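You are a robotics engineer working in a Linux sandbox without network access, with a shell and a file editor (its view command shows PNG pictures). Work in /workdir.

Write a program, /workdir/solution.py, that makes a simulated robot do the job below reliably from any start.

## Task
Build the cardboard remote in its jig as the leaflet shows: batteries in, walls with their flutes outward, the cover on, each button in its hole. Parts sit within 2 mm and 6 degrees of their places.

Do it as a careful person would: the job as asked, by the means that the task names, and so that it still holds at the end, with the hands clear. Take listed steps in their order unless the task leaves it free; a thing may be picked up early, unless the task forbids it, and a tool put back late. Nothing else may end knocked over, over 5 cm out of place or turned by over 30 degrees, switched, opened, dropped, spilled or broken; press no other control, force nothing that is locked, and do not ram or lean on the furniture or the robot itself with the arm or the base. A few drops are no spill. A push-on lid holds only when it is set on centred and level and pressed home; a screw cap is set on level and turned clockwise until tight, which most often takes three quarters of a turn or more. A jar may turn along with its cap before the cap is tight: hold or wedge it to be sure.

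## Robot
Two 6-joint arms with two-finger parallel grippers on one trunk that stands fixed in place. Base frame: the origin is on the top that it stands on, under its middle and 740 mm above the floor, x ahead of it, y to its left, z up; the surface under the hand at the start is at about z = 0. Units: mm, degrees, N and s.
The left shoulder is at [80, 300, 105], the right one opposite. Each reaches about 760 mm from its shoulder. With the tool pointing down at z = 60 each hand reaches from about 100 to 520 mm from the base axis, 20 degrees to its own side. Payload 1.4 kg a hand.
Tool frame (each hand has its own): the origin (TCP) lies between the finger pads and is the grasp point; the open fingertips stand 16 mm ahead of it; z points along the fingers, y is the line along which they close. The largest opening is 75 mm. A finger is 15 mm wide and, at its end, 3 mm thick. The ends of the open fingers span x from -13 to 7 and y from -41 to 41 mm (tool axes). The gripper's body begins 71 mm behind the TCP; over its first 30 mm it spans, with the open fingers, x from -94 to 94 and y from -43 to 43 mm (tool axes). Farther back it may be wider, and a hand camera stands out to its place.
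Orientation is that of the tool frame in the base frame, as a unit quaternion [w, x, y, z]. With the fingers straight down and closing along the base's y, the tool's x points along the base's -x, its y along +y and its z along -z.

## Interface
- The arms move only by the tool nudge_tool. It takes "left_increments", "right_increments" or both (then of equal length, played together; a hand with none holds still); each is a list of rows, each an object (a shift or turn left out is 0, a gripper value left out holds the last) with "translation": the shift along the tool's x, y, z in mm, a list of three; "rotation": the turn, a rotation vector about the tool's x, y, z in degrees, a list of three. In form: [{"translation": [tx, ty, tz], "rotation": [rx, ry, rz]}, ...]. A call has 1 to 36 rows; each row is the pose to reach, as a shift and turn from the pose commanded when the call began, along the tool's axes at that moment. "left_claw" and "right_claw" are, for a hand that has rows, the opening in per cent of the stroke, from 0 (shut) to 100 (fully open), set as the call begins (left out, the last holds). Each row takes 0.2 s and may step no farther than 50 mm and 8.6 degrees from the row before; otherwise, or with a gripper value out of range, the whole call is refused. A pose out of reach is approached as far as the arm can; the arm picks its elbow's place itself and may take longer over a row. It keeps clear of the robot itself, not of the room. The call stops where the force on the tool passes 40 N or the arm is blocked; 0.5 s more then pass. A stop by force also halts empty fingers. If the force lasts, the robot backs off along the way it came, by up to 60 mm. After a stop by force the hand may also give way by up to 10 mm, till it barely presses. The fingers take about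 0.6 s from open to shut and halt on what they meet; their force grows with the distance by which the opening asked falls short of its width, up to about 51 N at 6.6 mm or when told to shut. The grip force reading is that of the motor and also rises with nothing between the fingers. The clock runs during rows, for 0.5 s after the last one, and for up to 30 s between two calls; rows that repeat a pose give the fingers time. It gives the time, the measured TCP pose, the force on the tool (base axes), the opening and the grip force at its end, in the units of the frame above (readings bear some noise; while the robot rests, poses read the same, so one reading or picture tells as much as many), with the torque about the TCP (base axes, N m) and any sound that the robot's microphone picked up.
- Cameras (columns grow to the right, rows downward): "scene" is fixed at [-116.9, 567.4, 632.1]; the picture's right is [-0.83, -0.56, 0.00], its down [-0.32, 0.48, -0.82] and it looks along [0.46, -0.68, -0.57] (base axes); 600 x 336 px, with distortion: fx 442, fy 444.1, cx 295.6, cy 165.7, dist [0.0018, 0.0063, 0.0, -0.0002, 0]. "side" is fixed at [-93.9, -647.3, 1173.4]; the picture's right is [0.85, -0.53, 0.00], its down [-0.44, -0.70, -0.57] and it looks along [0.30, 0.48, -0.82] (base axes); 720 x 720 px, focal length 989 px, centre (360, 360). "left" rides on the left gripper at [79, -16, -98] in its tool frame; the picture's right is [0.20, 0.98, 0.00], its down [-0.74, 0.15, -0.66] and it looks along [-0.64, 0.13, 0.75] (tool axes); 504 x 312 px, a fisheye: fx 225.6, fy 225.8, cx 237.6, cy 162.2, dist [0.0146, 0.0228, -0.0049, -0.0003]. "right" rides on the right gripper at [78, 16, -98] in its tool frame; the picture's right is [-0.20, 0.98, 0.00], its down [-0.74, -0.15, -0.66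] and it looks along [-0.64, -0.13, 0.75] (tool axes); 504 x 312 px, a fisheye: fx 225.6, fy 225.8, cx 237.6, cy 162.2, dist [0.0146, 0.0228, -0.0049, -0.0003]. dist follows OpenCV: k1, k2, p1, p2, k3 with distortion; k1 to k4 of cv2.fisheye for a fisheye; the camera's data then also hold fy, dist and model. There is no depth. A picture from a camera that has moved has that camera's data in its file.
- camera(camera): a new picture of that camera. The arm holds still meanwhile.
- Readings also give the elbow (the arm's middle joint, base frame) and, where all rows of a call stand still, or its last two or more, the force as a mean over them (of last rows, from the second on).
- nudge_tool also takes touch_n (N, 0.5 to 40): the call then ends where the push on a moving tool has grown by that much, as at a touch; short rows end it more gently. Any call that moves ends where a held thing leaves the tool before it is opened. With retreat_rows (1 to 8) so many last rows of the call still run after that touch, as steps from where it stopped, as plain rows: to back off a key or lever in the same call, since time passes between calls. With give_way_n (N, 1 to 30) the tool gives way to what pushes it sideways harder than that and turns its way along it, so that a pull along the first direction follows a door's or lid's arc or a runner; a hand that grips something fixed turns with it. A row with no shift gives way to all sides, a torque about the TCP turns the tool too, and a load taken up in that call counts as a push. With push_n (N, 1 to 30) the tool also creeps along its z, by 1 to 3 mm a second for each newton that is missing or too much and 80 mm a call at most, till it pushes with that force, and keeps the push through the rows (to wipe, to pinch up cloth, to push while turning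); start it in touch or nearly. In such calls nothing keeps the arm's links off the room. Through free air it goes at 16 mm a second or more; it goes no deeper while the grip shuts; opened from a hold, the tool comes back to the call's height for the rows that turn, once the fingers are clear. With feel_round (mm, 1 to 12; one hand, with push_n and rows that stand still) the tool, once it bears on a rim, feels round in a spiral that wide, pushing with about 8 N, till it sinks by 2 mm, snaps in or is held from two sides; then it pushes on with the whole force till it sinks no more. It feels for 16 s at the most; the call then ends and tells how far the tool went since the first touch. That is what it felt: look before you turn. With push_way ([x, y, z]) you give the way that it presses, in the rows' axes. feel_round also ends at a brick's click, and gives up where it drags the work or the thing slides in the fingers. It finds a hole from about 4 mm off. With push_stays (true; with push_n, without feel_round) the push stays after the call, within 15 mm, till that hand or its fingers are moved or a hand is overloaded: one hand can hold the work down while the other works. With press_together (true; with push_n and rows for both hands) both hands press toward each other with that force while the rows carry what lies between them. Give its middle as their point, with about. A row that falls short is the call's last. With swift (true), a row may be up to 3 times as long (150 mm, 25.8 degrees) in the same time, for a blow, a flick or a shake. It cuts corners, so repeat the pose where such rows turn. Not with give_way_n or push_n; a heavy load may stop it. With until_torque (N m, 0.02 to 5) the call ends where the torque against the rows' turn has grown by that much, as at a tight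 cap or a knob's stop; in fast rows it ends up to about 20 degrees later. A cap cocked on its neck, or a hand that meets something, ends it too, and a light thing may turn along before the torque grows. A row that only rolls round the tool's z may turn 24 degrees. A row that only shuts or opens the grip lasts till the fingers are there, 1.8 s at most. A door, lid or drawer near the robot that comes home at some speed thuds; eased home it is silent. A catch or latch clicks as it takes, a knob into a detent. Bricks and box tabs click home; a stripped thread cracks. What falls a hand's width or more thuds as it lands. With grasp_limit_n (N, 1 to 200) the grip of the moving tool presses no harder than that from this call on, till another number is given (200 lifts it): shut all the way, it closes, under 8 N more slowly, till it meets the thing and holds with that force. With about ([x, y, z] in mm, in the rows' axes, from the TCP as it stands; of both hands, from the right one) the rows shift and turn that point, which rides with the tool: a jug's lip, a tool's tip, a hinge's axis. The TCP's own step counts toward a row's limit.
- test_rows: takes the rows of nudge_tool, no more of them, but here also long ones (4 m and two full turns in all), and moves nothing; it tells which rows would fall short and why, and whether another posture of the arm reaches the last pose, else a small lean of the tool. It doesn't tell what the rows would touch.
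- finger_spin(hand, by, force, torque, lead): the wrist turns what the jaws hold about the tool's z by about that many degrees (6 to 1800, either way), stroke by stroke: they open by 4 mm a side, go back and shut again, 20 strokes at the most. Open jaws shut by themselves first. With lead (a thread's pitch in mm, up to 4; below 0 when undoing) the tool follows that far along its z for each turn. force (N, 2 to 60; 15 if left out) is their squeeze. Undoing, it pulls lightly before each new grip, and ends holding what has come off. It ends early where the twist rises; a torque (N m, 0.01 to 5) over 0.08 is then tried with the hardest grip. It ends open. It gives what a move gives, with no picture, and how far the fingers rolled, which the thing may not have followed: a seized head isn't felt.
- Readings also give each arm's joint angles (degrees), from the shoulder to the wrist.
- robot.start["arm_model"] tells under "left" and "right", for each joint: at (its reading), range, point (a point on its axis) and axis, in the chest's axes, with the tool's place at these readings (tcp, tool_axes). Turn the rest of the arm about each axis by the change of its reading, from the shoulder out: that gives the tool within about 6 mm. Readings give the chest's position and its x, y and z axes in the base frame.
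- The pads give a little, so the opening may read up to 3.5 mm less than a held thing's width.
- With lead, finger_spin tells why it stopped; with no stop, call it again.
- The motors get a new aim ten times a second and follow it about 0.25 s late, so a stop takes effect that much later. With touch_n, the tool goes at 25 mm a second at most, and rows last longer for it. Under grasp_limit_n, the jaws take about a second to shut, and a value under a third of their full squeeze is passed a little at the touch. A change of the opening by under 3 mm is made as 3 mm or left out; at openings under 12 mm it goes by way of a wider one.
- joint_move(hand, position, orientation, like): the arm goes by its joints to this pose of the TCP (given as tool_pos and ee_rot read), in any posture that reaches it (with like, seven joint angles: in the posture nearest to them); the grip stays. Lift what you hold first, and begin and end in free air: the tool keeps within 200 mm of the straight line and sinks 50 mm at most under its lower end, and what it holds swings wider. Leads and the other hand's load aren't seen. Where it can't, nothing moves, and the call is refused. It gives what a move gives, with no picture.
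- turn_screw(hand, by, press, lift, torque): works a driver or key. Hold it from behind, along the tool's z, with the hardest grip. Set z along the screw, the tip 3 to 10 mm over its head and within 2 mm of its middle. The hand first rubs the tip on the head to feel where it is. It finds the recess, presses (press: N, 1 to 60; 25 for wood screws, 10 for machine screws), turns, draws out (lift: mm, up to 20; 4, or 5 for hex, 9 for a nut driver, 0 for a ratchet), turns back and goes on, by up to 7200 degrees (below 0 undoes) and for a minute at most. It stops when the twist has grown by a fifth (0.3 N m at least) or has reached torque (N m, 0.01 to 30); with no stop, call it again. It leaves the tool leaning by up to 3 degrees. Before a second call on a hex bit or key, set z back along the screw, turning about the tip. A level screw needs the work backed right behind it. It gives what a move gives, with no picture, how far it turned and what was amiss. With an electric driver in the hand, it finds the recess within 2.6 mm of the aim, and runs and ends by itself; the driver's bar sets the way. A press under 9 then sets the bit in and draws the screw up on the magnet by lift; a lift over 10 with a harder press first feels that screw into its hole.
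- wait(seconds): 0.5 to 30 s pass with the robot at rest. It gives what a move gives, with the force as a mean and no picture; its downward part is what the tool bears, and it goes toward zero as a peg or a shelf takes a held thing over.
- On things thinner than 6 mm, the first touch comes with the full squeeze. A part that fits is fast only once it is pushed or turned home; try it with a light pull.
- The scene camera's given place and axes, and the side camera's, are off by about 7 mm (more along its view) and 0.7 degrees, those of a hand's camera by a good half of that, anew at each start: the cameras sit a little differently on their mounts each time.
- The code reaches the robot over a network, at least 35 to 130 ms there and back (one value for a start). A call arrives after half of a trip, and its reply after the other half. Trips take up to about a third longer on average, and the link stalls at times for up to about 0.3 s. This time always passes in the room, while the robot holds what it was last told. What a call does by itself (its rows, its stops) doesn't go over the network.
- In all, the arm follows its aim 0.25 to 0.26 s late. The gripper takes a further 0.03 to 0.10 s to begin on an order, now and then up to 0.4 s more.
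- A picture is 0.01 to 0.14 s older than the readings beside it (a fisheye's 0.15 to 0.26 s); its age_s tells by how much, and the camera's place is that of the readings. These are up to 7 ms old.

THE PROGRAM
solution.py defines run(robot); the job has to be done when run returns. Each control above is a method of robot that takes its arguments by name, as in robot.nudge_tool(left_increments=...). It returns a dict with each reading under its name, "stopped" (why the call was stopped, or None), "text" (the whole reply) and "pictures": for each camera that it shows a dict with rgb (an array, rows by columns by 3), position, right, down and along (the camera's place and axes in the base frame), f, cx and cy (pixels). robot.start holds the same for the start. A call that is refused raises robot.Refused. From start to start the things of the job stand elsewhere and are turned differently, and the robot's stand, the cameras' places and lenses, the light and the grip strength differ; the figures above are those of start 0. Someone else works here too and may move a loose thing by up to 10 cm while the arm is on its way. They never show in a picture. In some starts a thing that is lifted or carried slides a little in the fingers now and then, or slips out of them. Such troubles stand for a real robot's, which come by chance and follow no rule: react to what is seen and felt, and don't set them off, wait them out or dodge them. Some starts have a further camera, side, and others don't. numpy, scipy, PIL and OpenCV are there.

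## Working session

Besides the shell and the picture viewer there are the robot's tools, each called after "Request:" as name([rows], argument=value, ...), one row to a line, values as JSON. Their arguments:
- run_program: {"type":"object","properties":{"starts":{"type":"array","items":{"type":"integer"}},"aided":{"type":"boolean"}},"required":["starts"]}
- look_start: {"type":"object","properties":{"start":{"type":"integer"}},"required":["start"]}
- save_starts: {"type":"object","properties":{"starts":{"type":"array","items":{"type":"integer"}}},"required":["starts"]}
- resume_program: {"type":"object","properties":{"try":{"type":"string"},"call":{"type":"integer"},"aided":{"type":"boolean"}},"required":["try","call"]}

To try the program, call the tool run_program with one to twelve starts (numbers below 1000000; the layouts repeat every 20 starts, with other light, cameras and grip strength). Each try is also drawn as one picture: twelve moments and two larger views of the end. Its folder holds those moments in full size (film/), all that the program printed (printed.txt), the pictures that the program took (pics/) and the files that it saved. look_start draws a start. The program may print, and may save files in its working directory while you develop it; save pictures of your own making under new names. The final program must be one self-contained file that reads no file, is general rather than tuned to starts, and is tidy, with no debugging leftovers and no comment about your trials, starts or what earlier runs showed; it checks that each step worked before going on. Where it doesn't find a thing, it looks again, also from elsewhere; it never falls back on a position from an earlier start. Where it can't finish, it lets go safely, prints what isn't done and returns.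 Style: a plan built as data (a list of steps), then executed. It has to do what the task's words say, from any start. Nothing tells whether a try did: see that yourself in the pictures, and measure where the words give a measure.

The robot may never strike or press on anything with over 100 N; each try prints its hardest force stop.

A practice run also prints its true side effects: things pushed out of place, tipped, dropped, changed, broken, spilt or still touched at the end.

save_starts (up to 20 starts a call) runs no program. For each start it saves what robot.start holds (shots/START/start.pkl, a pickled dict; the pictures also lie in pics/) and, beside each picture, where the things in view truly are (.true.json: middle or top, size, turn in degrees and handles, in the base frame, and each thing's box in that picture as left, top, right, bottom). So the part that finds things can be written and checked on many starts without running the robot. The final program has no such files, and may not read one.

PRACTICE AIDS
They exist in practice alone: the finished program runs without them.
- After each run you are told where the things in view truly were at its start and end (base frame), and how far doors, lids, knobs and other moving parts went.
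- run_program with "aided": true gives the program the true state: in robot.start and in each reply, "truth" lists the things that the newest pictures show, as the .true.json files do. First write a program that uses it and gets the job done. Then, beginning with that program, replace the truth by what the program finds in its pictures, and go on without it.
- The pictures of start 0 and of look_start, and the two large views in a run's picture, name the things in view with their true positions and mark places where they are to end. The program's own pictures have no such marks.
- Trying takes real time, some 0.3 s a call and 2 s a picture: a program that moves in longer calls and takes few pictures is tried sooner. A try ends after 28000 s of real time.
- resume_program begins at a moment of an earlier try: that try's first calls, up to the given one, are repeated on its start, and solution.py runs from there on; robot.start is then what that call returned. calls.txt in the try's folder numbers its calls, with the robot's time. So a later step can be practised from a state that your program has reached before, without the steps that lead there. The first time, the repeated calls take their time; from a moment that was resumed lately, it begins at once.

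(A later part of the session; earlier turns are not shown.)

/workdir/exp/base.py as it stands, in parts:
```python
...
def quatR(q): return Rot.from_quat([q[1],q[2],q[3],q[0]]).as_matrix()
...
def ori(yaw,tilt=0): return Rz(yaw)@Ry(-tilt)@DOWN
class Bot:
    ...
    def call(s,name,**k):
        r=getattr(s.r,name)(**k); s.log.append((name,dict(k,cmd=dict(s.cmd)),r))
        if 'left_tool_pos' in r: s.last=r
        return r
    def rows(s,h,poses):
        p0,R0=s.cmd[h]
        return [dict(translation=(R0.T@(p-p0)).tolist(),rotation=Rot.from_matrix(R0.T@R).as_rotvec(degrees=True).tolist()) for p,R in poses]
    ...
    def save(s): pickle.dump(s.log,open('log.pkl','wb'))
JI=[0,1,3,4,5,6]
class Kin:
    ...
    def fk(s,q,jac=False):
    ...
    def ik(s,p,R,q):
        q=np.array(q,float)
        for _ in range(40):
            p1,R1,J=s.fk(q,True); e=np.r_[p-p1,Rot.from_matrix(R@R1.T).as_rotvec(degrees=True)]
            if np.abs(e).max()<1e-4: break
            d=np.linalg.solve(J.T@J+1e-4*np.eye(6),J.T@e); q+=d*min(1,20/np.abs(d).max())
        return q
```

View /workdir/tmp/a.png

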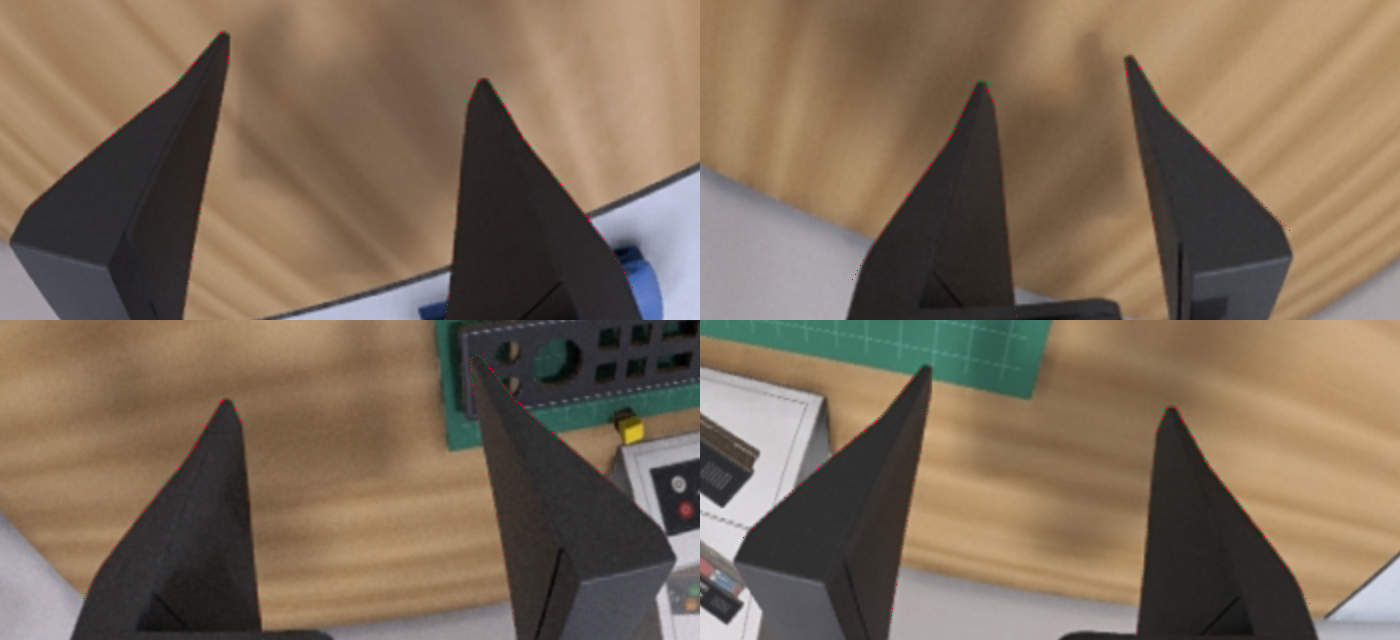

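```bash
cd /workdir; cat exp/base.py > solution.py; cat >> solution.py <<'E'
def run(robot):
    b=Bot(robot); H=('left','right'); K={h:Kin(robot.start['arm_model'][h]) for h in H}; q0={}
    try:
        for h,p,yaw in(('left',[380,190,80],-60),('right',[280,-150,80],60)):
            R=ori(yaw); x,y,z,w=Rot.from_matrix(R).as_quat(); b.cmd[h]=(np.array(p,float),R)
            r=b.call('joint_move',hand=h,position=p,orientation=[w,x,y,z]); print(r['t'],r['stopped'],r[h+'_tool_pos'],[k for k in r if k not in robot.start])
            q0[h]=K[h].ik(np.array(p,float),R,K[h].q0)
        def both(am):
            k={}
            for h in H:
                P=[K[h].fk(q0[h]+a*np.array([.6,1.2,-1.1,.9,.8,.8])) for a in am]; k[h+'_increments']=b.rows(h,P); b.cmd[h]=P[-1]
            b.call('nudge_tool',**k); b.log[-1][1]['am']=am
        t=time.time()
        for A in (.6,.8,1,1.2,1.4,1.7,2):
            both([(-1)**i*1.6*(1-i/40) for i in range(30)]+[0])
            for s in(1,-1,1,-1): both([s*(-1)**i*A for i in range(5)]+[0])
        print(time.time()-t,b.last['t'])
        t=time.time(); b.call('camera',camera='left'); print(time.time()-t)
    finally:
        b.save()
E
cat > tmp/t5.py <<'E'
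import sys,glob; sys.path.insert(0,'exp'); from base import *; from vis import *
np.set_printoptions(precision=2,suppress=True,linewidth=200,sign=' ',floatmode='fixed')
for run in sorted(glob.glob('runs/007*')):
  log=pickle.load(open(run+'/log.pkl','rb'))
  for h in('left','right'):
    K=Kin(log[0][2]['arm_model'][h]); E=[];A=[]
    for n,k,r in log[1:]:
      if n=='nudge_tool':
        q=np.array(r[h+'_joint angles'])[JI]
        qr=K.ik(np.array(r[h+'_tool_pos']),quatR(r[h+'_ee_rot']),q); qc=K.ik(*k['cmd'][h],q)
        E.append(np.r_[qr-qc,np.array(r[h+'_tool_pos'])-k['cmd'][h][0]]); A.append(k['am'][0])
    E=np.array(E).reshape(-1,5,9); print(run,h,'centre',E[:,0].mean(0),'sd',E[:,0].std(0))
    for a,e in zip(A[1::5],E): print(' ',a,(e[1]+e[3]-e[2]-e[4])/4)
E
```

```text
(no output)
```

Request:
run_program(starts=[2,6])

```text
start 2: the program ran to its end; ended at 99 s after 38 calls; force stops 0; side effects: none; picture: runs/007_start2/film.png
truly, at the start (base frame, mm): long wall middle [449.0, 280.0, 21.0], turned 90.0 degrees; long wall middle [384.0, 280.0, 21.0], turned -90.0 degrees; short wall middle [304.0, 295.0, 21.0], turned 0.0 degrees; short wall middle [304.0, 355.0, 21.0], turned 180.0 degrees; battery middle [324.0, 215.0, 16.0], turned -138.0 degrees; battery middle [276.0, 215.0, 16.0], turned -138.0 degrees; keypad cover middle [454.0, -190.0, 20.0], turned -90.0 degrees; round button middle [335.0, 108.0, 18.0], turned -85.0 degrees; round button middle [350.0, -206.0, 18.0], turned 68.0 degrees; arrow button middle [384.0, -155.0, 18.0], turned -140.0 degrees; square button middle [518.0, -185.0, 18.0], turned 122.0 degrees; square button middle [325.0, 146.0, 18.0], turned -82.0 degrees; square button middle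 [393.0, -235.0, 18.0], turned 32.0 degrees; square button middle [321.0, -45.0, 18.0], turned 61.0 degrees; bar button middle [359.0, -298.0, 18.0], turned 10.0 degrees; bar button middle [330.0, 53.0, 18.0], turned 52.0 degrees
truly, at the end (base frame, mm): long wall middle [449.0, 280.0, 21.0], turned 90.0 degrees; long wall middle [384.0, 280.0, 21.0], turned -90.0 degrees; short wall middle [304.0, 295.0, 21.0], turned 0.0 degrees; short wall middle [304.0, 355.0, 21.0], turned 180.0 degrees; battery middle [324.0, 215.0, 16.0], turned -138.0 degrees; battery middle [276.0, 215.0, 16.0], turned -138.0 degrees; keypad cover middle [454.0, -190.0, 20.0], turned -90.0 degrees; round button middle [335.0, 108.0, 18.0], turned -85.0 degrees; round button middle [350.0, -206.0, 18.0], turned 68.0 degrees; arrow button middle [384.0, -155.0, 18.0], turned -140.0 degrees; square button middle [518.0, -185.0, 18.0], turned 122.0 degrees; square button middle [325.0, 146.0, 18.0], turned -82.0 degrees; square button middle [393.0, -235.0, 18.0], turned 32.0 degrees; square button middle [321.0, -45.0, 18.0], turned 61.0 degrees; bar button middle [359.0, -298.0, 18.0], turned 10.0 degrees; bar button middle [330.0, 53.0, 18.0], turned 52.0 degrees
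1.0 None [382.0, 189.5, 76.0] []
2.2 None [282.5, -149.6, 78.7] []
70.94630599021912 99.1
0.5661711692810059

start 6: the program ran to its end; ended at 99 s after 38 calls; force stops 0; side effects: none; picture: runs/007_start6/film.png
truly, at the start (base frame, mm): long wall middle [449.0, 280.0, 21.0], turned 90.0 degrees; long wall middle [384.0, 280.0, 21.0], turned -90.0 degrees; short wall middle [304.0, 295.0, 21.0], turned 0.0 degrees; short wall middle [304.0, 355.0, 21.0], turned 180.0 degrees; battery middle [324.0, 215.0, 16.0], turned -134.0 degrees; battery middle [276.0, 215.0, 16.0], turned -134.0 degrees; keypad cover middle [454.0, -190.0, 20.0], turned -90.0 degrees; round button middle [325.0, 34.0, 18.0], turned 58.0 degrees; round button middle [296.0, -31.0, 18.0], turned -30.0 degrees; arrow button middle [340.0, -278.0, 18.0], turned -84.0 degrees; square button middle [382.0, -87.0, 18.0], turned 115.0 degrees; square button middle [298.0, 85.0, 18.0], turned 45.0 degrees; square button middle [399.0, -304.0, 18.0], turned 6.0 degrees; square button middle [309.0, -71.0, 18.0], turned 22.0 degrees; bar button middle [335.0, -191.0, 18.0], turned 64.0 degrees; bar button middle [318.0, -148.0, 18.0], turned -132.0 degrees
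truly, at the end (base frame, mm): long wall middle [449.0, 280.0, 21.0], turned 90.0 degrees; long wall middle [384.0, 280.0, 21.0], turned -90.0 degrees; short wall middle [304.0, 295.0, 21.0], turned 0.0 degrees; short wall middle [304.0, 355.0, 21.0], turned 180.0 degrees; battery middle [324.0, 215.0, 16.0], turned -134.0 degrees; battery middle [276.0, 215.0, 16.0], turned -134.0 degrees; keypad cover middle [454.0, -190.0, 20.0], turned -90.0 degrees; round button middle [325.0, 34.0, 18.0], turned 58.0 degrees; round button middle [296.0, -31.0, 18.0], turned -30.0 degrees; arrow button middle [340.0, -278.0, 18.0], turned -84.0 degrees; square button middle [382.0, -87.0, 18.0], turned 115.0 degrees; square button middle [298.0, 85.0, 18.0], turned 45.0 degrees; square button middle [399.0, -304.0, 18.0], turned 6.0 degrees; square button middle [309.0, -71.0, 18.0], turned 22.0 degrees; bar button middle [335.0, -191.0, 18.0], turned 64.0 degrees; bar button middle [318.0, -148.0, 18.0], turned -132.0 degrees
1.0 None [381.7, 189.3, 77.1] []
2.2 None [282.8, -149.3, 79.8] []
70.1590964794159 98.8
0.6712024211883545
```

```bash
cd /workdir; python3 tmp/t5.py
```

```text
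runs/007_start2 left centre [ 0.03  0.04  0.11 -0.08  0.01 -0.16 -0.11  0.01 -0.67] sd [ 0.04  0.05  0.07  0.08  0.06  0.06  0.41  0.19  0.25]
  0.6 [ 0.01 -0.03  0.01  0.01  0.03  0.01 -0.07  0.07  0.13]
  0.8 [ 0.03  0.02 -0.09  0.14  0.18  0.13 -0.08  0.32  0.40]
  1 [ 0.07  0.04 -0.10  0.09  0.23  0.21  0.05  0.12  0.32]
  1.2 [ 0.10  0.09 -0.19  0.22  0.24  0.23 -0.12  0.02  0.50]
  1.4 [ 0.06  0.17 -0.24  0.25  0.22  0.18  0.02  0.18  0.22]
  1.7 [ 0.08  0.30 -0.42  0.18  0.24  0.28  0.92 -0.33  0.15]
  2 [ 0.16  0.48 -0.57  0.35  0.26  0.20  0.77 -0.65 -0.18]
runs/007_start2 right centre [ 0.03  0.07  0.12  0.04  0.05 -0.16 -0.54 -0.56 -0.71] sd [ 0.02  0.04  0.06  0.06  0.05  0.07  0.21  0.25  0.17]
  0.6 [ 0.02 -0.01  0.01  0.01  0.06  0.07 -0.05 -0.08  0.02]
  0.8 [-0.01  0.06 -0.05  0.06  0.13  0.07  0.17 -0.32 -0.02]
  1 [ 0.07 -0.00  0.02  0.08  0.25  0.25 -0.23 -0.45  0.07]
  1.2 [ 0.05  0.23 -0.22  0.19  0.23  0.27  0.25 -0.12  0.00]
  1.4 [ 0.05  0.26 -0.29  0.27  0.23  0.18  0.32 -0.10  0.20]
  1.7 [ 0.08  0.32 -0.31  0.29  0.28  0.34  0.22 -0.08  0.05]
  2 [ 0.15  0.62 -0.55  0.26  0.33  0.27  1.10  0.75 -0.40]
runs/007_start6 left centre [-0.00  0.08  0.07  0.02  0.03  0.10 -0.41  0.23 -0.64] sd [ 0.04  0.07  0.05  0.10  0.04  0.09  0.26  0.24  0.38]
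  0.6 [-0.05 -0.00 -0.05  0.06  0.00  0.01  0.10  0.27  0.25]
  0.8 [ 0.04  0.07 -0.19  0.29  0.05  0.06 -0.38  0.02  0.53]
  1 [ 0.03  0.10 -0.20  0.24  0.07  0.10 -0.13  0.00  0.38]
  1.2 [ 0.08  0.14 -0.23  0.18  0.24  0.23  0.20  0.00  0.33]
  1.4 [ 0.10  0.17 -0.25  0.25  0.22  0.25 -0.07 -0.10  0.22]
  1.7 [ 0.04  0.28 -0.21  0.17  0.20  0.17  0.17  0.17 -0.55]
  2 [ 0.21  0.46 -0.46  0.16  0.39  0.35  1.03 -0.77 -0.55]
runs/007_start6 right centre [ 0.02  0.06  0.05  0.00 -0.02 -0.08 -0.24 -0.11 -0.44] sd [ 0.05  0.07  0.09  0.10  0.01  0.05  0.27  0.32  0.23]
  0.6 [ 0.01 -0.04  0.04 -0.01  0.12  0.04  0.05 -0.27  0.05]
  0.8 [ 0.06  0.03 -0.09  0.17  0.19  0.06 -0.07 -0.35  0.38]
  1 [-0.03  0.11 -0.11  0.14  0.15  0.10  0.23 -0.45  0.07]
  1.2 [-0.00  0.24 -0.16  0.18  0.14  0.04  0.20 -0.32 -0.25]
  1.4 [ 0.08  0.19 -0.22  0.23  0.23  0.17  0.13 -0.12  0.20]
  1.7 [ 0.14  0.45 -0.36  0.08  0.21  0.31  0.80  0.95 -0.52]
  2 [ 0.11  0.57 -0.57  0.25  0.34  0.26  1.38  0.70 -0.12]
```

```bash
cd /workdir; mkdir -p src; cat > src/10_head.py <<'E'
"""Builds the cardboard remote in its jig.

Lengths are in mm and angles in degrees. Poses are 4 x 4 matrices. Unless said otherwise they are
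given in the kit's frame: its origin is on the table under the jig's middle, x points toward the
leaflet and y toward the battery end. The grid on the cutting mat tells each hand camera where it
truly is in that frame, which the joints' readings alone do not.
"""
import itertools

import cv2
import numpy as np
from scipy import ndimage
from scipy.spatial.transform import Rotation

MAT_Z = 8.0
MAT_X = (-170.0, 130.0)
MAT_Y = (-350.0, 350.0)
GRID = 20.0
TIP = 16.0


class Trouble(Exception):
    """A step did not work out."""


# ---------------------------------------------------------------- poses

def pose(place=(0, 0, 0), turn=(0, 0, 0)):
    """The pose at a place, turned by a rotation vector."""
    result = np.eye(4)
    result[:3, :3] = cv2.Rodrigues(np.radians(np.asarray(turn, float)))[0]
    result[:3, 3] = place
    return result


def turn_of(matrix):
    return Rotation.from_matrix(matrix[:3, :3]).as_rotvec(degrees=True)


def inverse(frame):
    result = np.eye(4)
    result[:3, :3] = frame[:3, :3].T
    result[:3, 3] = -frame[:3, :3].T @ frame[:3, 3]
    return result


def carry(frame, points):
    return np.asarray(points, float) @ frame[:3, :3].T + frame[:3, 3]


def moved(frame, shift=(0, 0, 0), turn=(0, 0, 0)):
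    """The pose shifted, and turned about its own origin, along the outer frame's axes."""
    result = pose(turn=turn) @ frame
    result[:3, 3] = frame[:3, 3] + shift
    return result


def raised(frame, height):
    return moved(frame, (0, 0, height))


def gap(goal, frame):
    """The shift and turn that bring a pose to the goal, as moved takes them."""
    return np.r_[goal[:3, 3] - frame[:3, 3], turn_of(goal[:3, :3] @ frame[:3, :3].T)]


def tool_pose(place, yaw, lean=0.0):
    """Fingers down, the camera looking along the heading yaw, the fingers leaning that way."""
    return pose(place, (0, 0, yaw)) @ pose(turn=(0, 180 - lean, 0))


def heading(vector):
    return np.degrees(np.arctan2(vector[1], vector[0]))


def wrapped(angle, period=360.0):
    return (angle + period / 2) % period - period / 2


def unit(vectors):
    return vectors / (np.linalg.norm(vectors, axis=-1, keepdims=True) + 1e-12)


E
cat > src/20_view.py <<'E'
# ---------------------------------------------------------------- pictures

def sample(image, pixels):
    """The image's values at these (column, row) places, of any array shape."""
    flat = np.asarray(pixels, np.float32).reshape(-1, 2)
    padded = np.zeros((-(-len(flat) // 1024) * 1024, 2), np.float32)
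    padded[:len(flat)] = flat
    values = cv2.remap(image, padded.reshape(-1, 1024, 2), None, cv2.INTER_LINEAR,
                       borderMode=cv2.BORDER_REPLICATE)
    return values.reshape(len(padded), -1)[:len(flat)].reshape(pixels.shape[:-1] + image.shape[2:])


class View:
    """A hand camera's picture and the pose that it was taken from."""

    def __init__(self, picture, frame):
        self.rgb = np.asarray(picture["rgb"], np.float32)
        self.focal = np.array([picture["f"], picture.get("fy", picture["f"])], float)
        self.centre = np.array([picture["cx"], picture["cy"]], float)
        self.bend = np.r_[np.asarray(picture["dist"], float)[3::-1], 1.0]
        self.frame = frame
        self.on_grid = False

    @property
    def eye(self):
        return self.frame[:3, 3]

    def project(self, points):
        local = (np.asarray(points, float) - self.eye) @ self.frame[:3, :3]
        radius = np.hypot(local[..., 0], local[..., 1]) + 1e-12
        angle = np.arctan2(radius, local[..., 2])
        scale = angle * np.polyval(self.bend, np.minimum(angle, 1.6) ** 2) / radius
        return local[..., :2] * scale[..., None] * self.focal + self.centre

    def rays(self, pixels):
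        """Unit vectors through these pixels, in the camera's axes."""
        flat = (np.asarray(pixels, float) - self.centre) / self.focal
        radius = np.hypot(flat[..., 0], flat[..., 1]) + 1e-12
        angle = radius
        for _ in range(8):
            angle = radius / np.polyval(self.bend, angle ** 2)
        return np.concatenate([flat * (np.sin(angle) / radius)[..., None], np.cos(angle)[..., None]], -1)

    def ground(self, pixels, height):
        """Where the rays through these pixels meet the level plane at that height."""
        rays = self.rays(pixels) @ self.frame[:3, :3].T
        return self.eye + rays * ((height - self.eye[2]) / np.minimum(rays[..., 2:], -1e-3))

    def shows(self, pixels, margin=3):
        size = np.array(self.rgb.shape[1::-1])
        within = np.linalg.norm((pixels - self.centre) / self.focal, axis=-1) < 1.15 - margin / self.focal[0]
        return within & (pixels >= margin).all(-1) & (pixels < size - 1 - margin).all(-1)


def mat_green(rgb):
    red, green, blue = np.moveaxis(rgb, -1, 0)
    return (green > 1.3 * red) & (green > 0.95 * blue) & (blue > 0.95 * red) & (green > 20)


def grid_points(view):
    """Points on the mat's lines: their rays, the normals of the lines' planes, and weights."""
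    green = mat_green(cv2.GaussianBlur(view.rgb, (0, 0), 1.0))
    green = cv2.erode(green.astype(np.uint8), np.ones((5, 5), np.uint8)) > 0
    light = np.log(view.rgb.sum(2) + 30)
    dx, dy, dxx, dxy, dyy = (ndimage.gaussian_filter(light, 1.1, order=order, truncate=5)
                             for order in ((0, 1), (1, 0), (0, 2), (1, 1), (2, 0)))
    crest = green * np.maximum(-(dxx + dyy), 0)
    angle = 0.5 * np.arctan2(-cv2.GaussianBlur(2 * dxy * crest, (0, 0), 2.0),
                             -cv2.GaussianBlur((dxx - dyy) * crest, (0, 0), 2.0))
    nx, ny = np.cos(angle), np.sin(angle)
    curve = dxx * nx * nx + 2 * dxy * nx * ny + dyy * ny * ny
    offset = -(dx * nx + dy * ny) / np.minimum(curve, -1e-6)
    found = green & (curve < -0.012) & (np.abs(offset) < 0.55) & (np.abs(dxx + dyy - curve) < -0.5 * curve)
    across = np.stack([nx[found], ny[found]], 1)
    pixels = np.argwhere(found)[:, ::-1] + across * offset[found][:, None]
    rays = view.rays(pixels)
    planes = unit(np.cross(rays, view.rays(pixels + 0.5 * across[:, ::-1] * (-1, 1))))
    steep = rays @ view.frame[2, :3] < -0.4
    return rays[steep], planes[steep], np.minimum(-curve[found][steep] / 0.04, 1.0)


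def square_to_grid(planes, weights, frame):
    """The camera's pose turned so that the seen lines run along x and y."""
    for scale in (0.12, 0.08, 0.06, 0.05, 0.04, 0.04):
        normals = planes @ frame[:3, :3].T
        ways = np.eye(3)[(np.abs(normals[:, 1]) < np.abs(normals[:, 0])).astype(int)]
        error = (normals * ways).sum(1)
        slope = np.cross(normals, ways)
        weighted = slope.T * weights / (1 + (error / scale) ** 2) ** 2
        frame = moved(frame, turn=-np.degrees(np.linalg.solve(weighted @ slope + np.eye(3), weighted @ error)))
    return frame


def lock_to_grid(rays, planes, weights, frame, focal):
    """The nearest camera pose that lays the points on the grid, and how many of them lie on it."""
    rows = np.arange(len(rays))
    normals = planes @ frame[:3, :3].T
    axis = (np.abs(normals[:, 0]) < np.abs(normals[:, 1])).astype(int)
    weights = weights * (np.abs(normals[rows, 1 - axis]) < 0.2)
    ways = rays @ frame[:3, :3].T
    heights = frame[2, 3] - MAT_Z + np.arange(-20.0, 21.0)
    waves = weights * ways[:, 2] ** 8 * np.exp(-2j * np.pi / GRID * heights[:, None] * ways[rows, axis] / ways[:, 2])
    sums = np.stack([waves[:, axis == a].sum(1) for a in (0, 1)], 1)
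    best = np.abs(sums).sum(1).argmax()
    shift = wrapped(GRID / 2 - np.angle(sums[best]) / (2 * np.pi) * GRID - frame[:2, 3], GRID)
    frame = moved(frame, (*shift, heights[best] + MAT_Z - frame[2, 3]))
    for scale, power in zip((3, 3, 2.5, 2, 2, 1.5, 1.2, 1, 0.7, 0.5, 0.5, 0.5), (12, 10, 8, 6, 4, 3, 2, 1, 0, 0, 0, 0)):
        ways = rays @ frame[:3, :3].T
        start, height = frame[axis, 3], frame[2, 3] - MAT_Z
        lines = (np.floor((start - height * ways[rows, axis] / ways[:, 2]) / GRID) + 0.5) * GRID
        sheets, by_place = np.zeros_like(ways), np.zeros_like(ways)
        sheets[rows, axis], sheets[:, 2] = height, lines - start
        by_place[rows, axis], by_place[:, 2] = -ways[:, 2], ways[rows, axis]
        to_pixels = focal / np.linalg.norm(sheets, axis=1)
        error = (sheets * ways).sum(1) * to_pixels
        slope = np.hstack([by_place, np.radians(np.cross(ways, sheets))]) * to_pixels[:, None]
        weighted = slope.T * weights * np.abs(ways[:, 2]) ** power / (1 + (error / scale) ** 2) ** 2
        step = -np.linalg.solve(weighted @ slope + 1e-3 * np.eye(6), weighted @ error)
        frame = moved(frame, step[:3], step[3:])
    on_line = (np.abs(error) < 0.7) & (weights > 0)
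    return frame, min(on_line[axis == 0].sum(), on_line[axis == 1].sum()), on_line.sum() / max((weights > 0).sum(), 1)


def place_by_grid(view, yaws=(0,)):
    """Corrects the view's pose by the mat's grid, up to whole squares, if enough of it shows."""
    rays, planes, weights = grid_points(view)
    if len(rays) < 200:
        return
    starts = [square_to_grid(planes, weights, moved(view.frame, turn=(0, 0, yaw))) for yaw in yaws]
    best = 0.62
    for start in starts + [view.frame]:
        frame, count, share = lock_to_grid(rays, planes, weights, start, view.focal[0])
        if count > 80 and share > best:
            view.frame, view.on_grid, best = frame, True, share
        if best > 0.85:
            break


def place_on_mat(view):
    """Shifts a view that is locked to the grid by whole squares, so that mat and red pad lie right."""
    xs, ys = np.meshgrid(np.arange(-400, 401, 10.0), np.arange(-400, 401, 10.0))
    cells = np.stack([xs.ravel(), ys.ravel()], 1) + np.round(view.eye[:2] / 10) * 10 + 5
    pixels = view.project(np.c_[cells, np.full(len(cells), MAT_Z)])
    seen = view.shows(pixels) & (sample(view.clear, pixels) > 0.5)
    cells, rgb = cells[seen], sample(cv2.GaussianBlur(view.rgb, (0, 0), 1.0), pixels[seen])
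    green = mat_green(rgb)
    red = (rgb[:, 0] > 2.0 * rgb[:, 1]) & (rgb[:, 0] > 50)
    scores = {}
    for shift in itertools.product(np.arange(-240, 241, GRID), np.arange(-400, 401, GRID)):
        x, y = (cells + shift).T
        mat = (x > MAT_X[0]) & (x < MAT_X[1]) & (y > MAT_Y[0]) & (y < MAT_Y[1])
        base = (np.abs(x) < 30) & (np.abs(y) < 110)
        scores[shift] = (2 * (green & mat & ~base).sum() - (~green & mat & ~base).sum() + (red & base).sum())
    shift = max(scores, key=scores.get)
    view.frame = moved(view.frame, (*shift, 0))
    return scores[shift] > max(green.sum(), 150)


# ---------------------------------------------------------------- the hand as its camera sees it

MOUNTS = {"left": pose((78.7, -16.2, -97.85), (-34.335, -27.958, 74.71)),
          "right": pose((78.7, 16.2, -97.85), (-29.505, -36.24, 96.81))}

# A finger's outline in the tool's frame, y counted from its pad: the back edge, the tip, the outer front edge.
FINGER_OUTLINE = np.array([
    (-47.0, 2.09, -30.0), (-35.3, 1.3, -17.0), (-22.4, 0.34, -3.0), (-13.72, 0.06, 7.0), (-4.8, 0.0, 16.07),
    (5.31, 0.05, 16.03), (6.07, 2.48, 16.0), (5.95, 4.64, 5.0), (5.67, 6.69, -6.13), (6.12, 8.37, -13.81),
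    (5.84, 14.66, -28.0), (5.96, 20.49, -42.17)])
# Its sections: z, the back edge's x, the pad's y and the outer face's y.
FINGER_SECTIONS = np.array([(16, -5, 0, 2.6), (5, -16, 0, 4.7), (-14, -33, 1, 8.5), (-30, -47, 2, 15.5),
                            (-48, -78, 3, 24), (-71, -94, 3, 30)], float)
FINGER_FRONT = 6.0


def finger_points(width, step):
    """Points along both fingers' outlines, the outlines' directions there, and each point's side."""
    points, ways, sides = [], [], []
    for side in (1, -1):
        corners = (FINGER_OUTLINE + (0, width / 2, 0)) * (1, side, 1)
        for start, end in zip(corners[:-1], corners[1:]):
            count = max(2, int(np.linalg.norm(end - start) / step))
            points += [start + (end - start) * (k + 0.5) / count for k in range(count)]
            ways += [unit(end - start)] * count
            sides += [side] * count
    return np.array(points), np.array(ways), np.array(sides)


def edge_normals(view, points, ways):
    pixels = view.project(points)
    return pixels, unit(view.project(points + 0.1 * ways) - pixels)[..., ::-1] * (1, -1)


def peak_offsets(strength, preference, offsets):
    """For each row, the offset of the peak that is preferred most, and its strength."""
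    inner = strength[:, 2:-2]
    is_peak = (inner >= strength[:, 1:-3]) & (inner > strength[:, 3:-1])
    score = np.where(is_peak, preference[:, 2:-2], -np.inf)
    rows, best = np.arange(len(strength)), score.argmax(1) + 2
    before, top, after = (strength[rows, best + k] for k in (-2, 0, 2))
    shift = np.clip(0.5 * (before - after) / np.minimum(before - 2 * top + after, -1e-9), -0.5, 0.5)
    return offsets[best] + 2 * (offsets[1] - offsets[0]) * shift, top * is_peak.any(1)


def find_mount(hand, shots):
    """The camera's pose on the hand, from (picture, opening) pairs, and the share of outline that fits."""
    views = [View(picture, MOUNTS[hand]) for picture, _ in shots]
    greys = [cv2.GaussianBlur(view.rgb.max(2), (0, 0), 0.6) for view in views]
    outlines = [finger_points(width, 1.5) for _, width in shots]

    def outline(index, change):
        points, ways, sides = outlines[index]
        views[index].frame = moved(MOUNTS[hand], change[:3], change[3:])
        pixels, normals = edge_normals(views[index], points, ways)
        return pixels, normals * sides[:, None]

    change = np.zeros(6)
    for spacing in (2.0, 1.0):
        shifts = spacing * np.array(list(itertools.product(range(-6, 7), repeat=3)))
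        score = np.zeros(len(shifts))
        for index, grey in enumerate(greys):
            light = np.log(cv2.GaussianBlur(grey, (0, 0), 1.5) + 20)
            normals = outline(index, change)[1]
            pixels = views[index].project(outlines[index][0] - shifts[:, None])
            score += np.minimum(sample(light, pixels + 2.5 * normals) - sample(light, pixels - 2.5 * normals), 0.5).sum(1)
        change[:3] += shifts[score.argmax()]
    prior = np.array([4, 4, 4, 0.25, 0.25, 0.25]) ** -2.0
    for reach in (4, 3, 2, 2, 2):
        offsets = np.arange(-reach - 2, reach + 2.01, 0.25)
        normal, pull, fits = np.diag(prior), -prior * change, []
        for index, grey in enumerate(greys):
            pixels, normals = outline(index, change)
            profile = sample(grey, pixels[:, None] + normals[:, None] * offsets[:, None])
            rise = profile[:, 12:-4] - profile[:, 4:-12]
            error, strength = peak_offsets(rise, rise / (profile[:, :-16] + 15), offsets[8:-8])
            slope = np.stack([((outline(index, change + 0.01 * e)[0] - pixels) * normals).sum(1) / 0.01
                              for e in np.eye(6)], 1)
            weighted = slope.T * (strength > 10) / (1 + (4 * error / reach) ** 2) ** 2 / 0.4 ** 2
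            normal, pull = normal + weighted @ slope, pull + weighted @ error
            fits.append((strength > 10) & (np.abs(error) < 0.6))
        change += np.linalg.solve(normal, pull)
    return moved(MOUNTS[hand], change[:3], change[3:]), np.concatenate(fits).mean()


def finger_pieces(width):
    """Both fingers as convex pieces, each given by its corners in the tool's frame."""
    rings = [[(x, y + width / 2, z) for x in (back, FINGER_FRONT) for y in (pad, outer)]
             for z, back, pad, outer in FINGER_SECTIONS]
    return [np.array(lower + upper) * (1, side, 1) for side in (1, -1) for lower, upper in zip(rings[:-1], rings[1:])]


def clear_of_hand(view, tool, width):
    """A mask of the pixels that the hand does not cover."""
    mask = np.ones(view.rgb.shape[:2], np.uint8)
    palm = np.array(list(itertools.product((-60, 8), np.linspace(-70, 70, 9), (-62, -90))))
    for corners in finger_pieces(width) + [palm]:
        cv2.fillConvexPoly(mask, cv2.convexHull(np.round(view.project(carry(tool, corners))).astype(np.int32)), 0)
    return cv2.erode(mask, np.ones((3, 3), np.uint8)).astype(np.float32)


E
cat > src/40_arm.py <<'E'
# ---------------------------------------------------------------- the arms

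JOINTS = [0, 1, 3, 4, 5, 6]
# Swinging the joints' aims to and fro by this much frees them from their friction while the tool hardly moves.
SHAKE = np.array([0.6, 1.2, -1.1, 0.9, 0.8, 0.8])
BACKLASH = np.array([0.15, 0.04, 0.04, 0.06, 0.12, 0.15])
LOCAL_ERROR = 0.12


class Arm:
    """One arm: its kinematics, its commands, and a running estimate of how far its readings are off."""

    def __init__(self, robot, hand):
        self.robot, self.hand = robot, hand
        self.side = 1 if hand == "left" else -1
        model = robot.start["arm_model"][hand]
        chest = np.array(robot.start["chest position"], float)
        self.rest = np.array(model["at"], float)[JOINTS]
        self.limits = np.array(model["range"], float)[JOINTS]
        self.pivots = np.array(model["point"], float)[JOINTS] + chest
        self.axes = unit(np.array(model["axis"], float)[JOINTS])
        self.rest_tool = pose(np.array(model["tcp"]) + chest, turn_of(np.array(model["tool_axes"]).T))
        self.mount = MOUNTS[hand]
        self.base = np.eye(4)
        # The joints' fixed offsets, their offsets near this posture, the links' sag, and the base's shift and yaw.
        self.errors = np.zeros(19)
        self.doubt = np.diag(np.r_[[1.5] * 6, [LOCAL_ERROR] * 6, [0.5] * 3, 15, 15, 1, 3] ** 2)
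        self.seen_at = self.rest
        self.aim = None
        self.shaken = False
        self.note(robot.start)

    # -- kinematics, in the robot's base frame

    def forward(self, angles):
        """The tool's pose at these joint angles, and its change (shift, turn) per degree of each joint."""
        frame, axes, pivots = np.eye(4), [], []
        for axis, pivot, angle in zip(self.axes, self.pivots, angles - self.rest):
            axes.append(frame[:3, :3] @ axis)
            pivots.append(carry(frame, pivot))
            joint = pose(turn=axis * angle)
            joint[:3, 3] = pivot - joint[:3, :3] @ pivot
            frame = frame @ joint
        tool, axes = frame @ self.rest_tool, np.array(axes)
        return tool, np.vstack([np.radians(np.cross(axes, tool[:3, 3] - np.array(pivots))).T, axes.T])

    def solve(self, goal, angles):
        """The joint angles near the given ones that put the tool at the goal, or None."""
        for _ in range(25):
            tool, slope = self.forward(angles)
            error = gap(goal, tool)
            if np.abs(error).max() < 2e-3:
                return angles
            step = np.linalg.solve(slope.T @ slope + 1e-4 * np.eye(6), slope.T @ error)
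            angles = angles + step * min(1.0, 25 / np.abs(step).max())
        return None

    # -- true poses, in the kit's frame

    def offset_terms(self, angles):
        """How the first fifteen error terms add to each joint's angle."""
        upper, fore, hand = np.sin(np.radians(np.cumsum(angles[1:4])))
        sag = np.zeros((6, 3))
        sag[1:4] = np.diag([upper + 0.6 * fore + 0.2 * hand - 1, fore + 0.3 * hand - 1, hand])
        return np.hstack([np.eye(6), np.eye(6), sag])

    def true_base(self):
        return moved(self.base, self.errors[15:18], (0, 0, self.errors[18]))

    def tool_at(self, angles):
        return self.true_base() @ self.forward(angles + self.offset_terms(angles) @ self.errors[:15])[0]

    def angles_for(self, goal, near=None, margin=2.0):
        """The readings at which the tool truly is at the goal, or None if that is out of reach."""
        local = inverse(self.true_base()) @ goal
        if near is None:
            near = self.rest.copy()
            bearing = heading(local[:3, 3] - 45 * local[:3, 0] - 165 * local[:3, 2] - self.pivots[0])
            near[0] = bearing * self.axes[0, 2]
            near[5] = wrapped(heading(-local[:3, 0]) - bearing) * np.sign(self.axes[5, 2])
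        angles = self.solve(local, near)
        if angles is None:
            return None
        angles = angles - self.offset_terms(angles - self.errors[:6]) @ self.errors[:15]
        inside = (angles > self.limits[:, 0] + margin) & (angles < self.limits[:, 1] - margin)
        return angles if inside.all() and angles[2] > 24 else None

    def learn(self, tool):
        """Updates the error terms from a true pose of the tool that its camera gave."""
        keep = np.ones(19)
        keep[6:12] = np.exp(-np.linalg.norm(self.angles - self.seen_at) / 80)
        self.errors *= keep
        self.doubt = self.doubt * np.outer(keep, keep) + np.diag((1 - keep ** 2) * LOCAL_ERROR ** 2)
        self.seen_at = self.angles
        expected, base = self.tool_at(self.angles), self.true_base()
        by_joint = np.kron(np.eye(2), base[:3, :3]) @ self.forward(self.angles)[1]
        by_yaw = np.r_[np.radians(np.cross((0, 0, 1), expected[:3, 3] - base[:3, 3])), 0, 0, 1]
        slope = np.c_[by_joint @ self.offset_terms(self.angles), np.eye(6)[:, :3], by_yaw]
        play = by_joint * BACKLASH * (0.4 if self.shaken else 1.0)
        noise = play @ play.T + np.diag([0.08] * 3 + [0.05] * 3) ** 2
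        gain = self.doubt @ slope.T @ np.linalg.inv(slope @ self.doubt @ slope.T + noise)
        self.errors += gain @ gap(tool, expected)
        self.doubt -= gain @ slope @ self.doubt

    # -- sensing

    def note(self, reply):
        w, x, y, z = reply[self.hand + "_ee_rot"]
        self.reading = pose(reply[self.hand + "_tool_pos"], Rotation.from_quat([x, y, z, w]).as_rotvec(degrees=True))
        coarse = np.array(reply[self.hand + "_joint angles"], float)[JOINTS]
        fine = self.solve(self.reading, coarse)
        self.angles = coarse if fine is None else fine
        self.width = float(reply[self.hand + "_gripper_width"])
        self.tool = self.tool_at(self.angles)

    def picture(self):
        return self.robot.camera(camera=self.hand)["pictures"][self.hand]

    def view_of(self, picture):
        view = View(picture, self.tool @ self.mount)
        view.clear = clear_of_hand(view, self.tool, self.width)
        view.width = self.width
        return view

    def look(self, loaded=False):
        """A new view; it also tells where the tool truly is. A hand that bears on something is loaded."""
        view = self.view_of(self.picture())
        expected = view.frame
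        place_by_grid(view)
        if np.linalg.norm(gap(view.frame, expected)[3:]) > 4:
            view.frame, view.on_grid = expected, False
        view.tool = self.tool = view.frame @ inverse(self.mount)
        if view.on_grid and not loaded:
            self.learn(self.tool)
        return view

    # -- moving

    def take_aim(self):
        """Sets the commanded pose, from which all rows count, to a known one: the present reading."""
        angles = np.clip(self.angles, self.limits[:, 0] + 2, self.limits[:, 1] - 2)
        tool = self.forward(angles)[0]
        x, y, z, w = Rotation.from_matrix(tool[:3, :3]).as_quat()
        self.aim = angles
        try:
            self.note(self.robot.joint_move(hand=self.hand, position=tool[:3, 3].tolist(), orientation=[w, x, y, z],
                                            like=np.insert(angles, 2, 0.0).tolist()))
        except self.robot.Refused:
            self.aim = self.angles

    def play(self, path, opening=None, **options):
        """Goes through these joint angles, one a row."""
        if opening is not None:
            options[self.hand + "_claw"] = float(np.clip(opening / 0.75, 0, 100))
        for first in range(0, len(path), 36):
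            back = inverse(self.forward(self.aim)[0])
            steps = [back @ self.forward(angles)[0] for angles in path[first:first + 36]]
            options[self.hand + "_increments"] = [
                {"translation": step[:3, 3].tolist(), "rotation": turn_of(step).tolist()} for step in steps]
            reply = self.robot.nudge_tool(**options)
            self.note(reply)
            self.aim, options = path[first + len(steps) - 1], {}
            if reply["stopped"]:
                self.take_aim()
                raise Trouble(f"the {self.hand} arm was stopped: {reply['stopped']}")

    def line(self, goal, stride, start=None):
        """Joint angles along the straight way to the goal, a stride apart."""
        angles = self.aim if start is None else start
        origin = self.tool_at(angles)
        way = gap(goal, origin)
        count = int(max(np.linalg.norm(way[:3]) / stride, np.linalg.norm(way[3:]) / min(7.5, 1.5 * stride))) + 1
        path = []
        for share in np.arange(1, count + 1) / count:
            angles = self.angles_for(moved(origin, share * way[:3], share * way[3:]), angles, margin=1.0)
            if angles is None:
                raise Trouble(f"the {self.hand} arm does not reach that far")
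            path.append(angles)
        return path

    def shaking(self, path, fade, strength=1.3):
        """The path with a shake laid over it that dies away over so many further rows."""
        sizes = np.r_[np.full(len(path), strength), np.linspace(strength, 0.5, fade), 0.0]
        path = list(path) + [path[-1]] * (fade + 1)
        return [np.clip(angles + SHAKE * size * (-1) ** row, self.limits[:, 0] + 0.3, self.limits[:, 1] - 0.3)
                for row, (angles, size) in enumerate(zip(path, sizes))]

    def glide(self, goal, stride=20.0, fade=0, opening=None):
        """Goes straight to the goal; with fade it then shakes itself to rest there."""
        path = self.line(goal, stride)
        self.play(path + (self.shaking(path[-1:], fade) if fade else []), opening)
        self.shaken = fade > 0

    def creep(self, goal, stride=1.0, fade=8):
        """Goes slowly and exactly to the goal, shaking all the way."""
        self.play(self.shaking(self.line(goal, stride), fade))
        self.shaken = True

    def set_fingers(self, opening, force=None):
        options = {} if force is None else {"grasp_limit_n": force}
        self.play([self.aim] * (2 if force is None else 5), opening, **options)


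E
cat > exp/devlog.py <<'E'
# ---- dev logging (not part of the final program)
import pickle, time, traceback
np.set_printoptions(precision=2, suppress=True, linewidth=200)
LOG=[]; VIEWS=[]; TEXT=[]
def say(*a):
    TEXT.append(f'[{len(LOG)} v{len(VIEWS)-1} t{CLOCK[0]:.0f}] '+' '.join(str(x) for x in a))
CLOCK=[0]
class Spy:
    def __init__(s,r): s.r=r; s.start=r.start; s.Refused=r.Refused; s.truth=r.start.get('truth')
    def __getattr__(s,n):
        def f(**k):
            r=getattr(s.r,n)(**k); CLOCK[0]=r.get('t',CLOCK[0])
            LOG.append((n,{a:(len(b) if 'incr' in a else b) for a,b in k.items()},{a:b for a,b in r.items() if a not in('pictures','text')}))
            if r.get('truth'): s.truth=r['truth']
            extra=[f'{a}: {r[a]}' for a in r if a not in s.start and a not in('taken','truth') and 'joints allow' not in a and 'mean' not in a]
            if extra or r['stopped']: say('REPLY',n,r['stopped'],extra)
            return r
        return f
_look=Arm.look
def _spy_look(self,*a,**k):
    before=self.tool; v=_look(self,*a,**k)
    VIEWS.append(dict(hand=self.hand,rgb=v.rgb.astype(np.uint8),frame=v.frame,tool=v.tool,width=v.width,on_grid=v.on_grid,call=len(LOG),before=before,angles=self.angles,aim=self.aim,shaken=self.shaken,loaded=bool(a or k)))
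    return v
Arm.look=_spy_look
def dump():
    for v in VIEWS: v['png']=cv2.imencode('.png',v.pop('rgb'))[1]
    pickle.dump(LOG,open('log.pkl','wb')); open('say.txt','w').write('\n'.join(TEXT)+'\n')
    for i in range(0,len(VIEWS),40): pickle.dump(VIEWS[i:i+40],open(f'views{i//40:02d}.pkl','wb'))
E
cat > exp/e1.py <<'E'
def setup(arm):
    arm.take_aim()
    arm.glide(tool_pose((240,arm.side*260,130),-arm.side*30),30)
    shots=[(arm.picture(),arm.width)]
    arm.set_fingers(45); shots.append((arm.picture(),arm.width)); shots.append((arm.robot.start['pictures'][arm.hand],75.))
    arm.mount,fit=find_mount(arm.hand,shots); say('mount',gap(arm.mount,MOUNTS[arm.hand]),fit)
    arm.base=pose((-340,-50,0)); arm.tool=arm.tool_at(arm.angles)
    view=arm.view_of(shots[1][0]); place_by_grid(view); ok=place_on_mat(view)
    tool=view.frame@inverse(arm.mount); arm.base=moved(arm.base,gap(tool,arm.tool)[:3]*(1,1,0)); arm.learn(tool); say(view.on_grid,ok,arm.base[:3,3]); arm.tool=arm.tool_at(arm.angles)
def rep(arm,goal,tag,loaded=False):
    b=arm.tool; v=arm.look(loaded) if loaded else arm.look(); say(tag,'err',gap(arm.tool,goal),'innov',gap(arm.tool,b)[:3],v.on_grid,'w',arm.width,LOG[-2][2].get(arm.hand+'_ft_force'))
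def job(arm,src,dst,w,force,depth):
    arm.glide(raised(src,30),25,fade=6,opening=w+14); rep(arm,raised(src,30),'above')
    arm.creep(src,3); rep(arm,src,'at')
    arm.set_fingers(0,force); rep(arm,src,'shut',True)
    arm.creep(raised(src,10),2,fade=0); arm.glide(raised(src,35),10); rep(arm,raised(src,35),'lifted')
    arm.glide(raised(dst,35),20); arm.creep(raised(dst,depth+4),3); rep(arm,raised(dst,depth+4),'hover')
    arm.creep(raised(dst,depth+2),1); rep(arm,raised(dst,depth+2),'hover')
    arm.creep(raised(dst,-2),.5); rep(arm,dst,'down',True)
    for k in range(2):
        if gap(arm.tool,dst)[2]>1.5:
            arm.creep(raised(dst,-4),.2); rep(arm,dst,'down',True)
    arm.creep(dst,1,fade=2)
    arm.set_fingers(w+5); rep(arm,dst,'open',True)
    arm.creep(raised(dst,14),2,fade=0); arm.glide(raised(dst,35),10,opening=60); rep(arm,raised(dst,35),'left')
def run(robot):
    robot=Spy(robot)
    try:
        L,R=Arm(robot,'left'),Arm(robot,'right'); setup(L); setup(R)
        job(L,tool_pose((-65,165,16.2+13),-90),tool_pose((10.3,69.5,17.2+13),-90),10.4,15,5)
        job(L,tool_pose((60,230,32+7),-90),tool_pose((24.5,0,30+7),-90),4,15,4)
        job(L,tool_pose((-5,230,32+7),-90),tool_pose((-24.5,0,30+7),-90),4,15,4)
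        job(L,tool_pose((-85,245,32+9),0),tool_pose((0,-99.5,30+9),0),4,15,4)
        job(L,tool_pose((-85,305,32+9),0),tool_pose((0,99.5,30+9),0),4,15,4)
        L.glide(tool_pose((-60,200,90),-30),25)
        src=tool_pose((65,-240,24+9),90)
        R.glide(raised(src,30),25,fade=6,opening=75); rep(R,raised(src,30),'above'); R.creep(src,3); rep(R,src,'at'); R.set_fingers(0,12); rep(R,src,'shut',True)
        R.glide(raised(src,25),5); rep(R,raised(src,25),'up'); R.glide(tool_pose((-20,-200,90),90),15); rep(R,src,'x')
    except Exception: say(traceback.format_exc())
    dump()
E
cat src/[0-4]*.py exp/devlog.py exp/e1.py > solution.py
```

```text
(no output)
```

Request:
run_program(starts=[5], aided=true)

```text
start 5: the program ran to its end; ended at 162 s after 97 calls; force stops 0; side effects: none; picture: runs/008_start5/film.png
truly, at the start (base frame, mm): long wall middle [399.0, 230.0, 21.0], turned 90.0 degrees; long wall middle [334.0, 230.0, 21.0], turned -90.0 degrees; short wall middle [254.0, 245.0, 21.0], turned 0.0 degrees; short wall middle [254.0, 305.0, 21.0], turned -180.0 degrees; battery middle [274.0, 165.0, 16.0], turned -134.0 degrees; battery middle [226.0, 165.0, 16.0], turned -134.0 degrees; keypad cover middle [404.0, -240.0, 20.0], turned -90.0 degrees; round button middle [270.0, 63.0, 18.0], turned 135.0 degrees; round button middle [336.0, -272.0, 18.0], turned -143.0 degrees; arrow button middle [264.0, -325.0, 18.0], turned -90.0 degrees; square button middle [489.0, -293.0, 7.0], turned 41.0 degrees; square button middle [281.0, -283.0, 18.0], turned 51.0 degrees; square button middle [313.0, -306.0, 18.0], turned 61.0 degrees; square button middle [332.0, -217.0, 18.0], turned -34.0 degrees; bar button middle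 [287.0, -240.0, 18.0], turned -155.0 degrees; bar button middle [262.0, -84.0, 18.0], turned 59.0 degrees
truly, at the end (base frame, mm): long wall middle [364.0, -1.0, 26.0], turned 90.0 degrees; long wall middle [314.0, -1.0, 26.0], turned -90.0 degrees; short wall middle [254.0, 245.0, 21.0], turned 0.0 degrees; short wall middle [254.0, 305.0, 21.0], turned 180.0 degrees; battery middle [349.0, 70.0, 22.0], turned 90.0 degrees; battery middle [226.0, 165.0, 16.0], turned -152.0 degrees; keypad cover middle [404.0, -240.0, 20.0], turned -90.0 degrees; round button middle [270.0, 63.0, 18.0], turned 135.0 degrees; round button middle [336.0, -272.0, 18.0], turned -143.0 degrees; arrow button middle [264.0, -325.0, 18.0], turned -90.0 degrees; square button middle [489.0, -293.0, 7.0], turned 41.0 degrees; square button middle [281.0, -283.0, 18.0], turned 51.0 degrees; square button middle [313.0, -306.0, 18.0], turned 61.0 degrees; square button middle [332.0, -217.0, 18.0], turned -34.0 degrees; bar button middle [287.0, -240.0, 18.0], turned -155.0 degrees; bar button middle [262.0, -84.0, 18.0], turned 59.0 degrees
```

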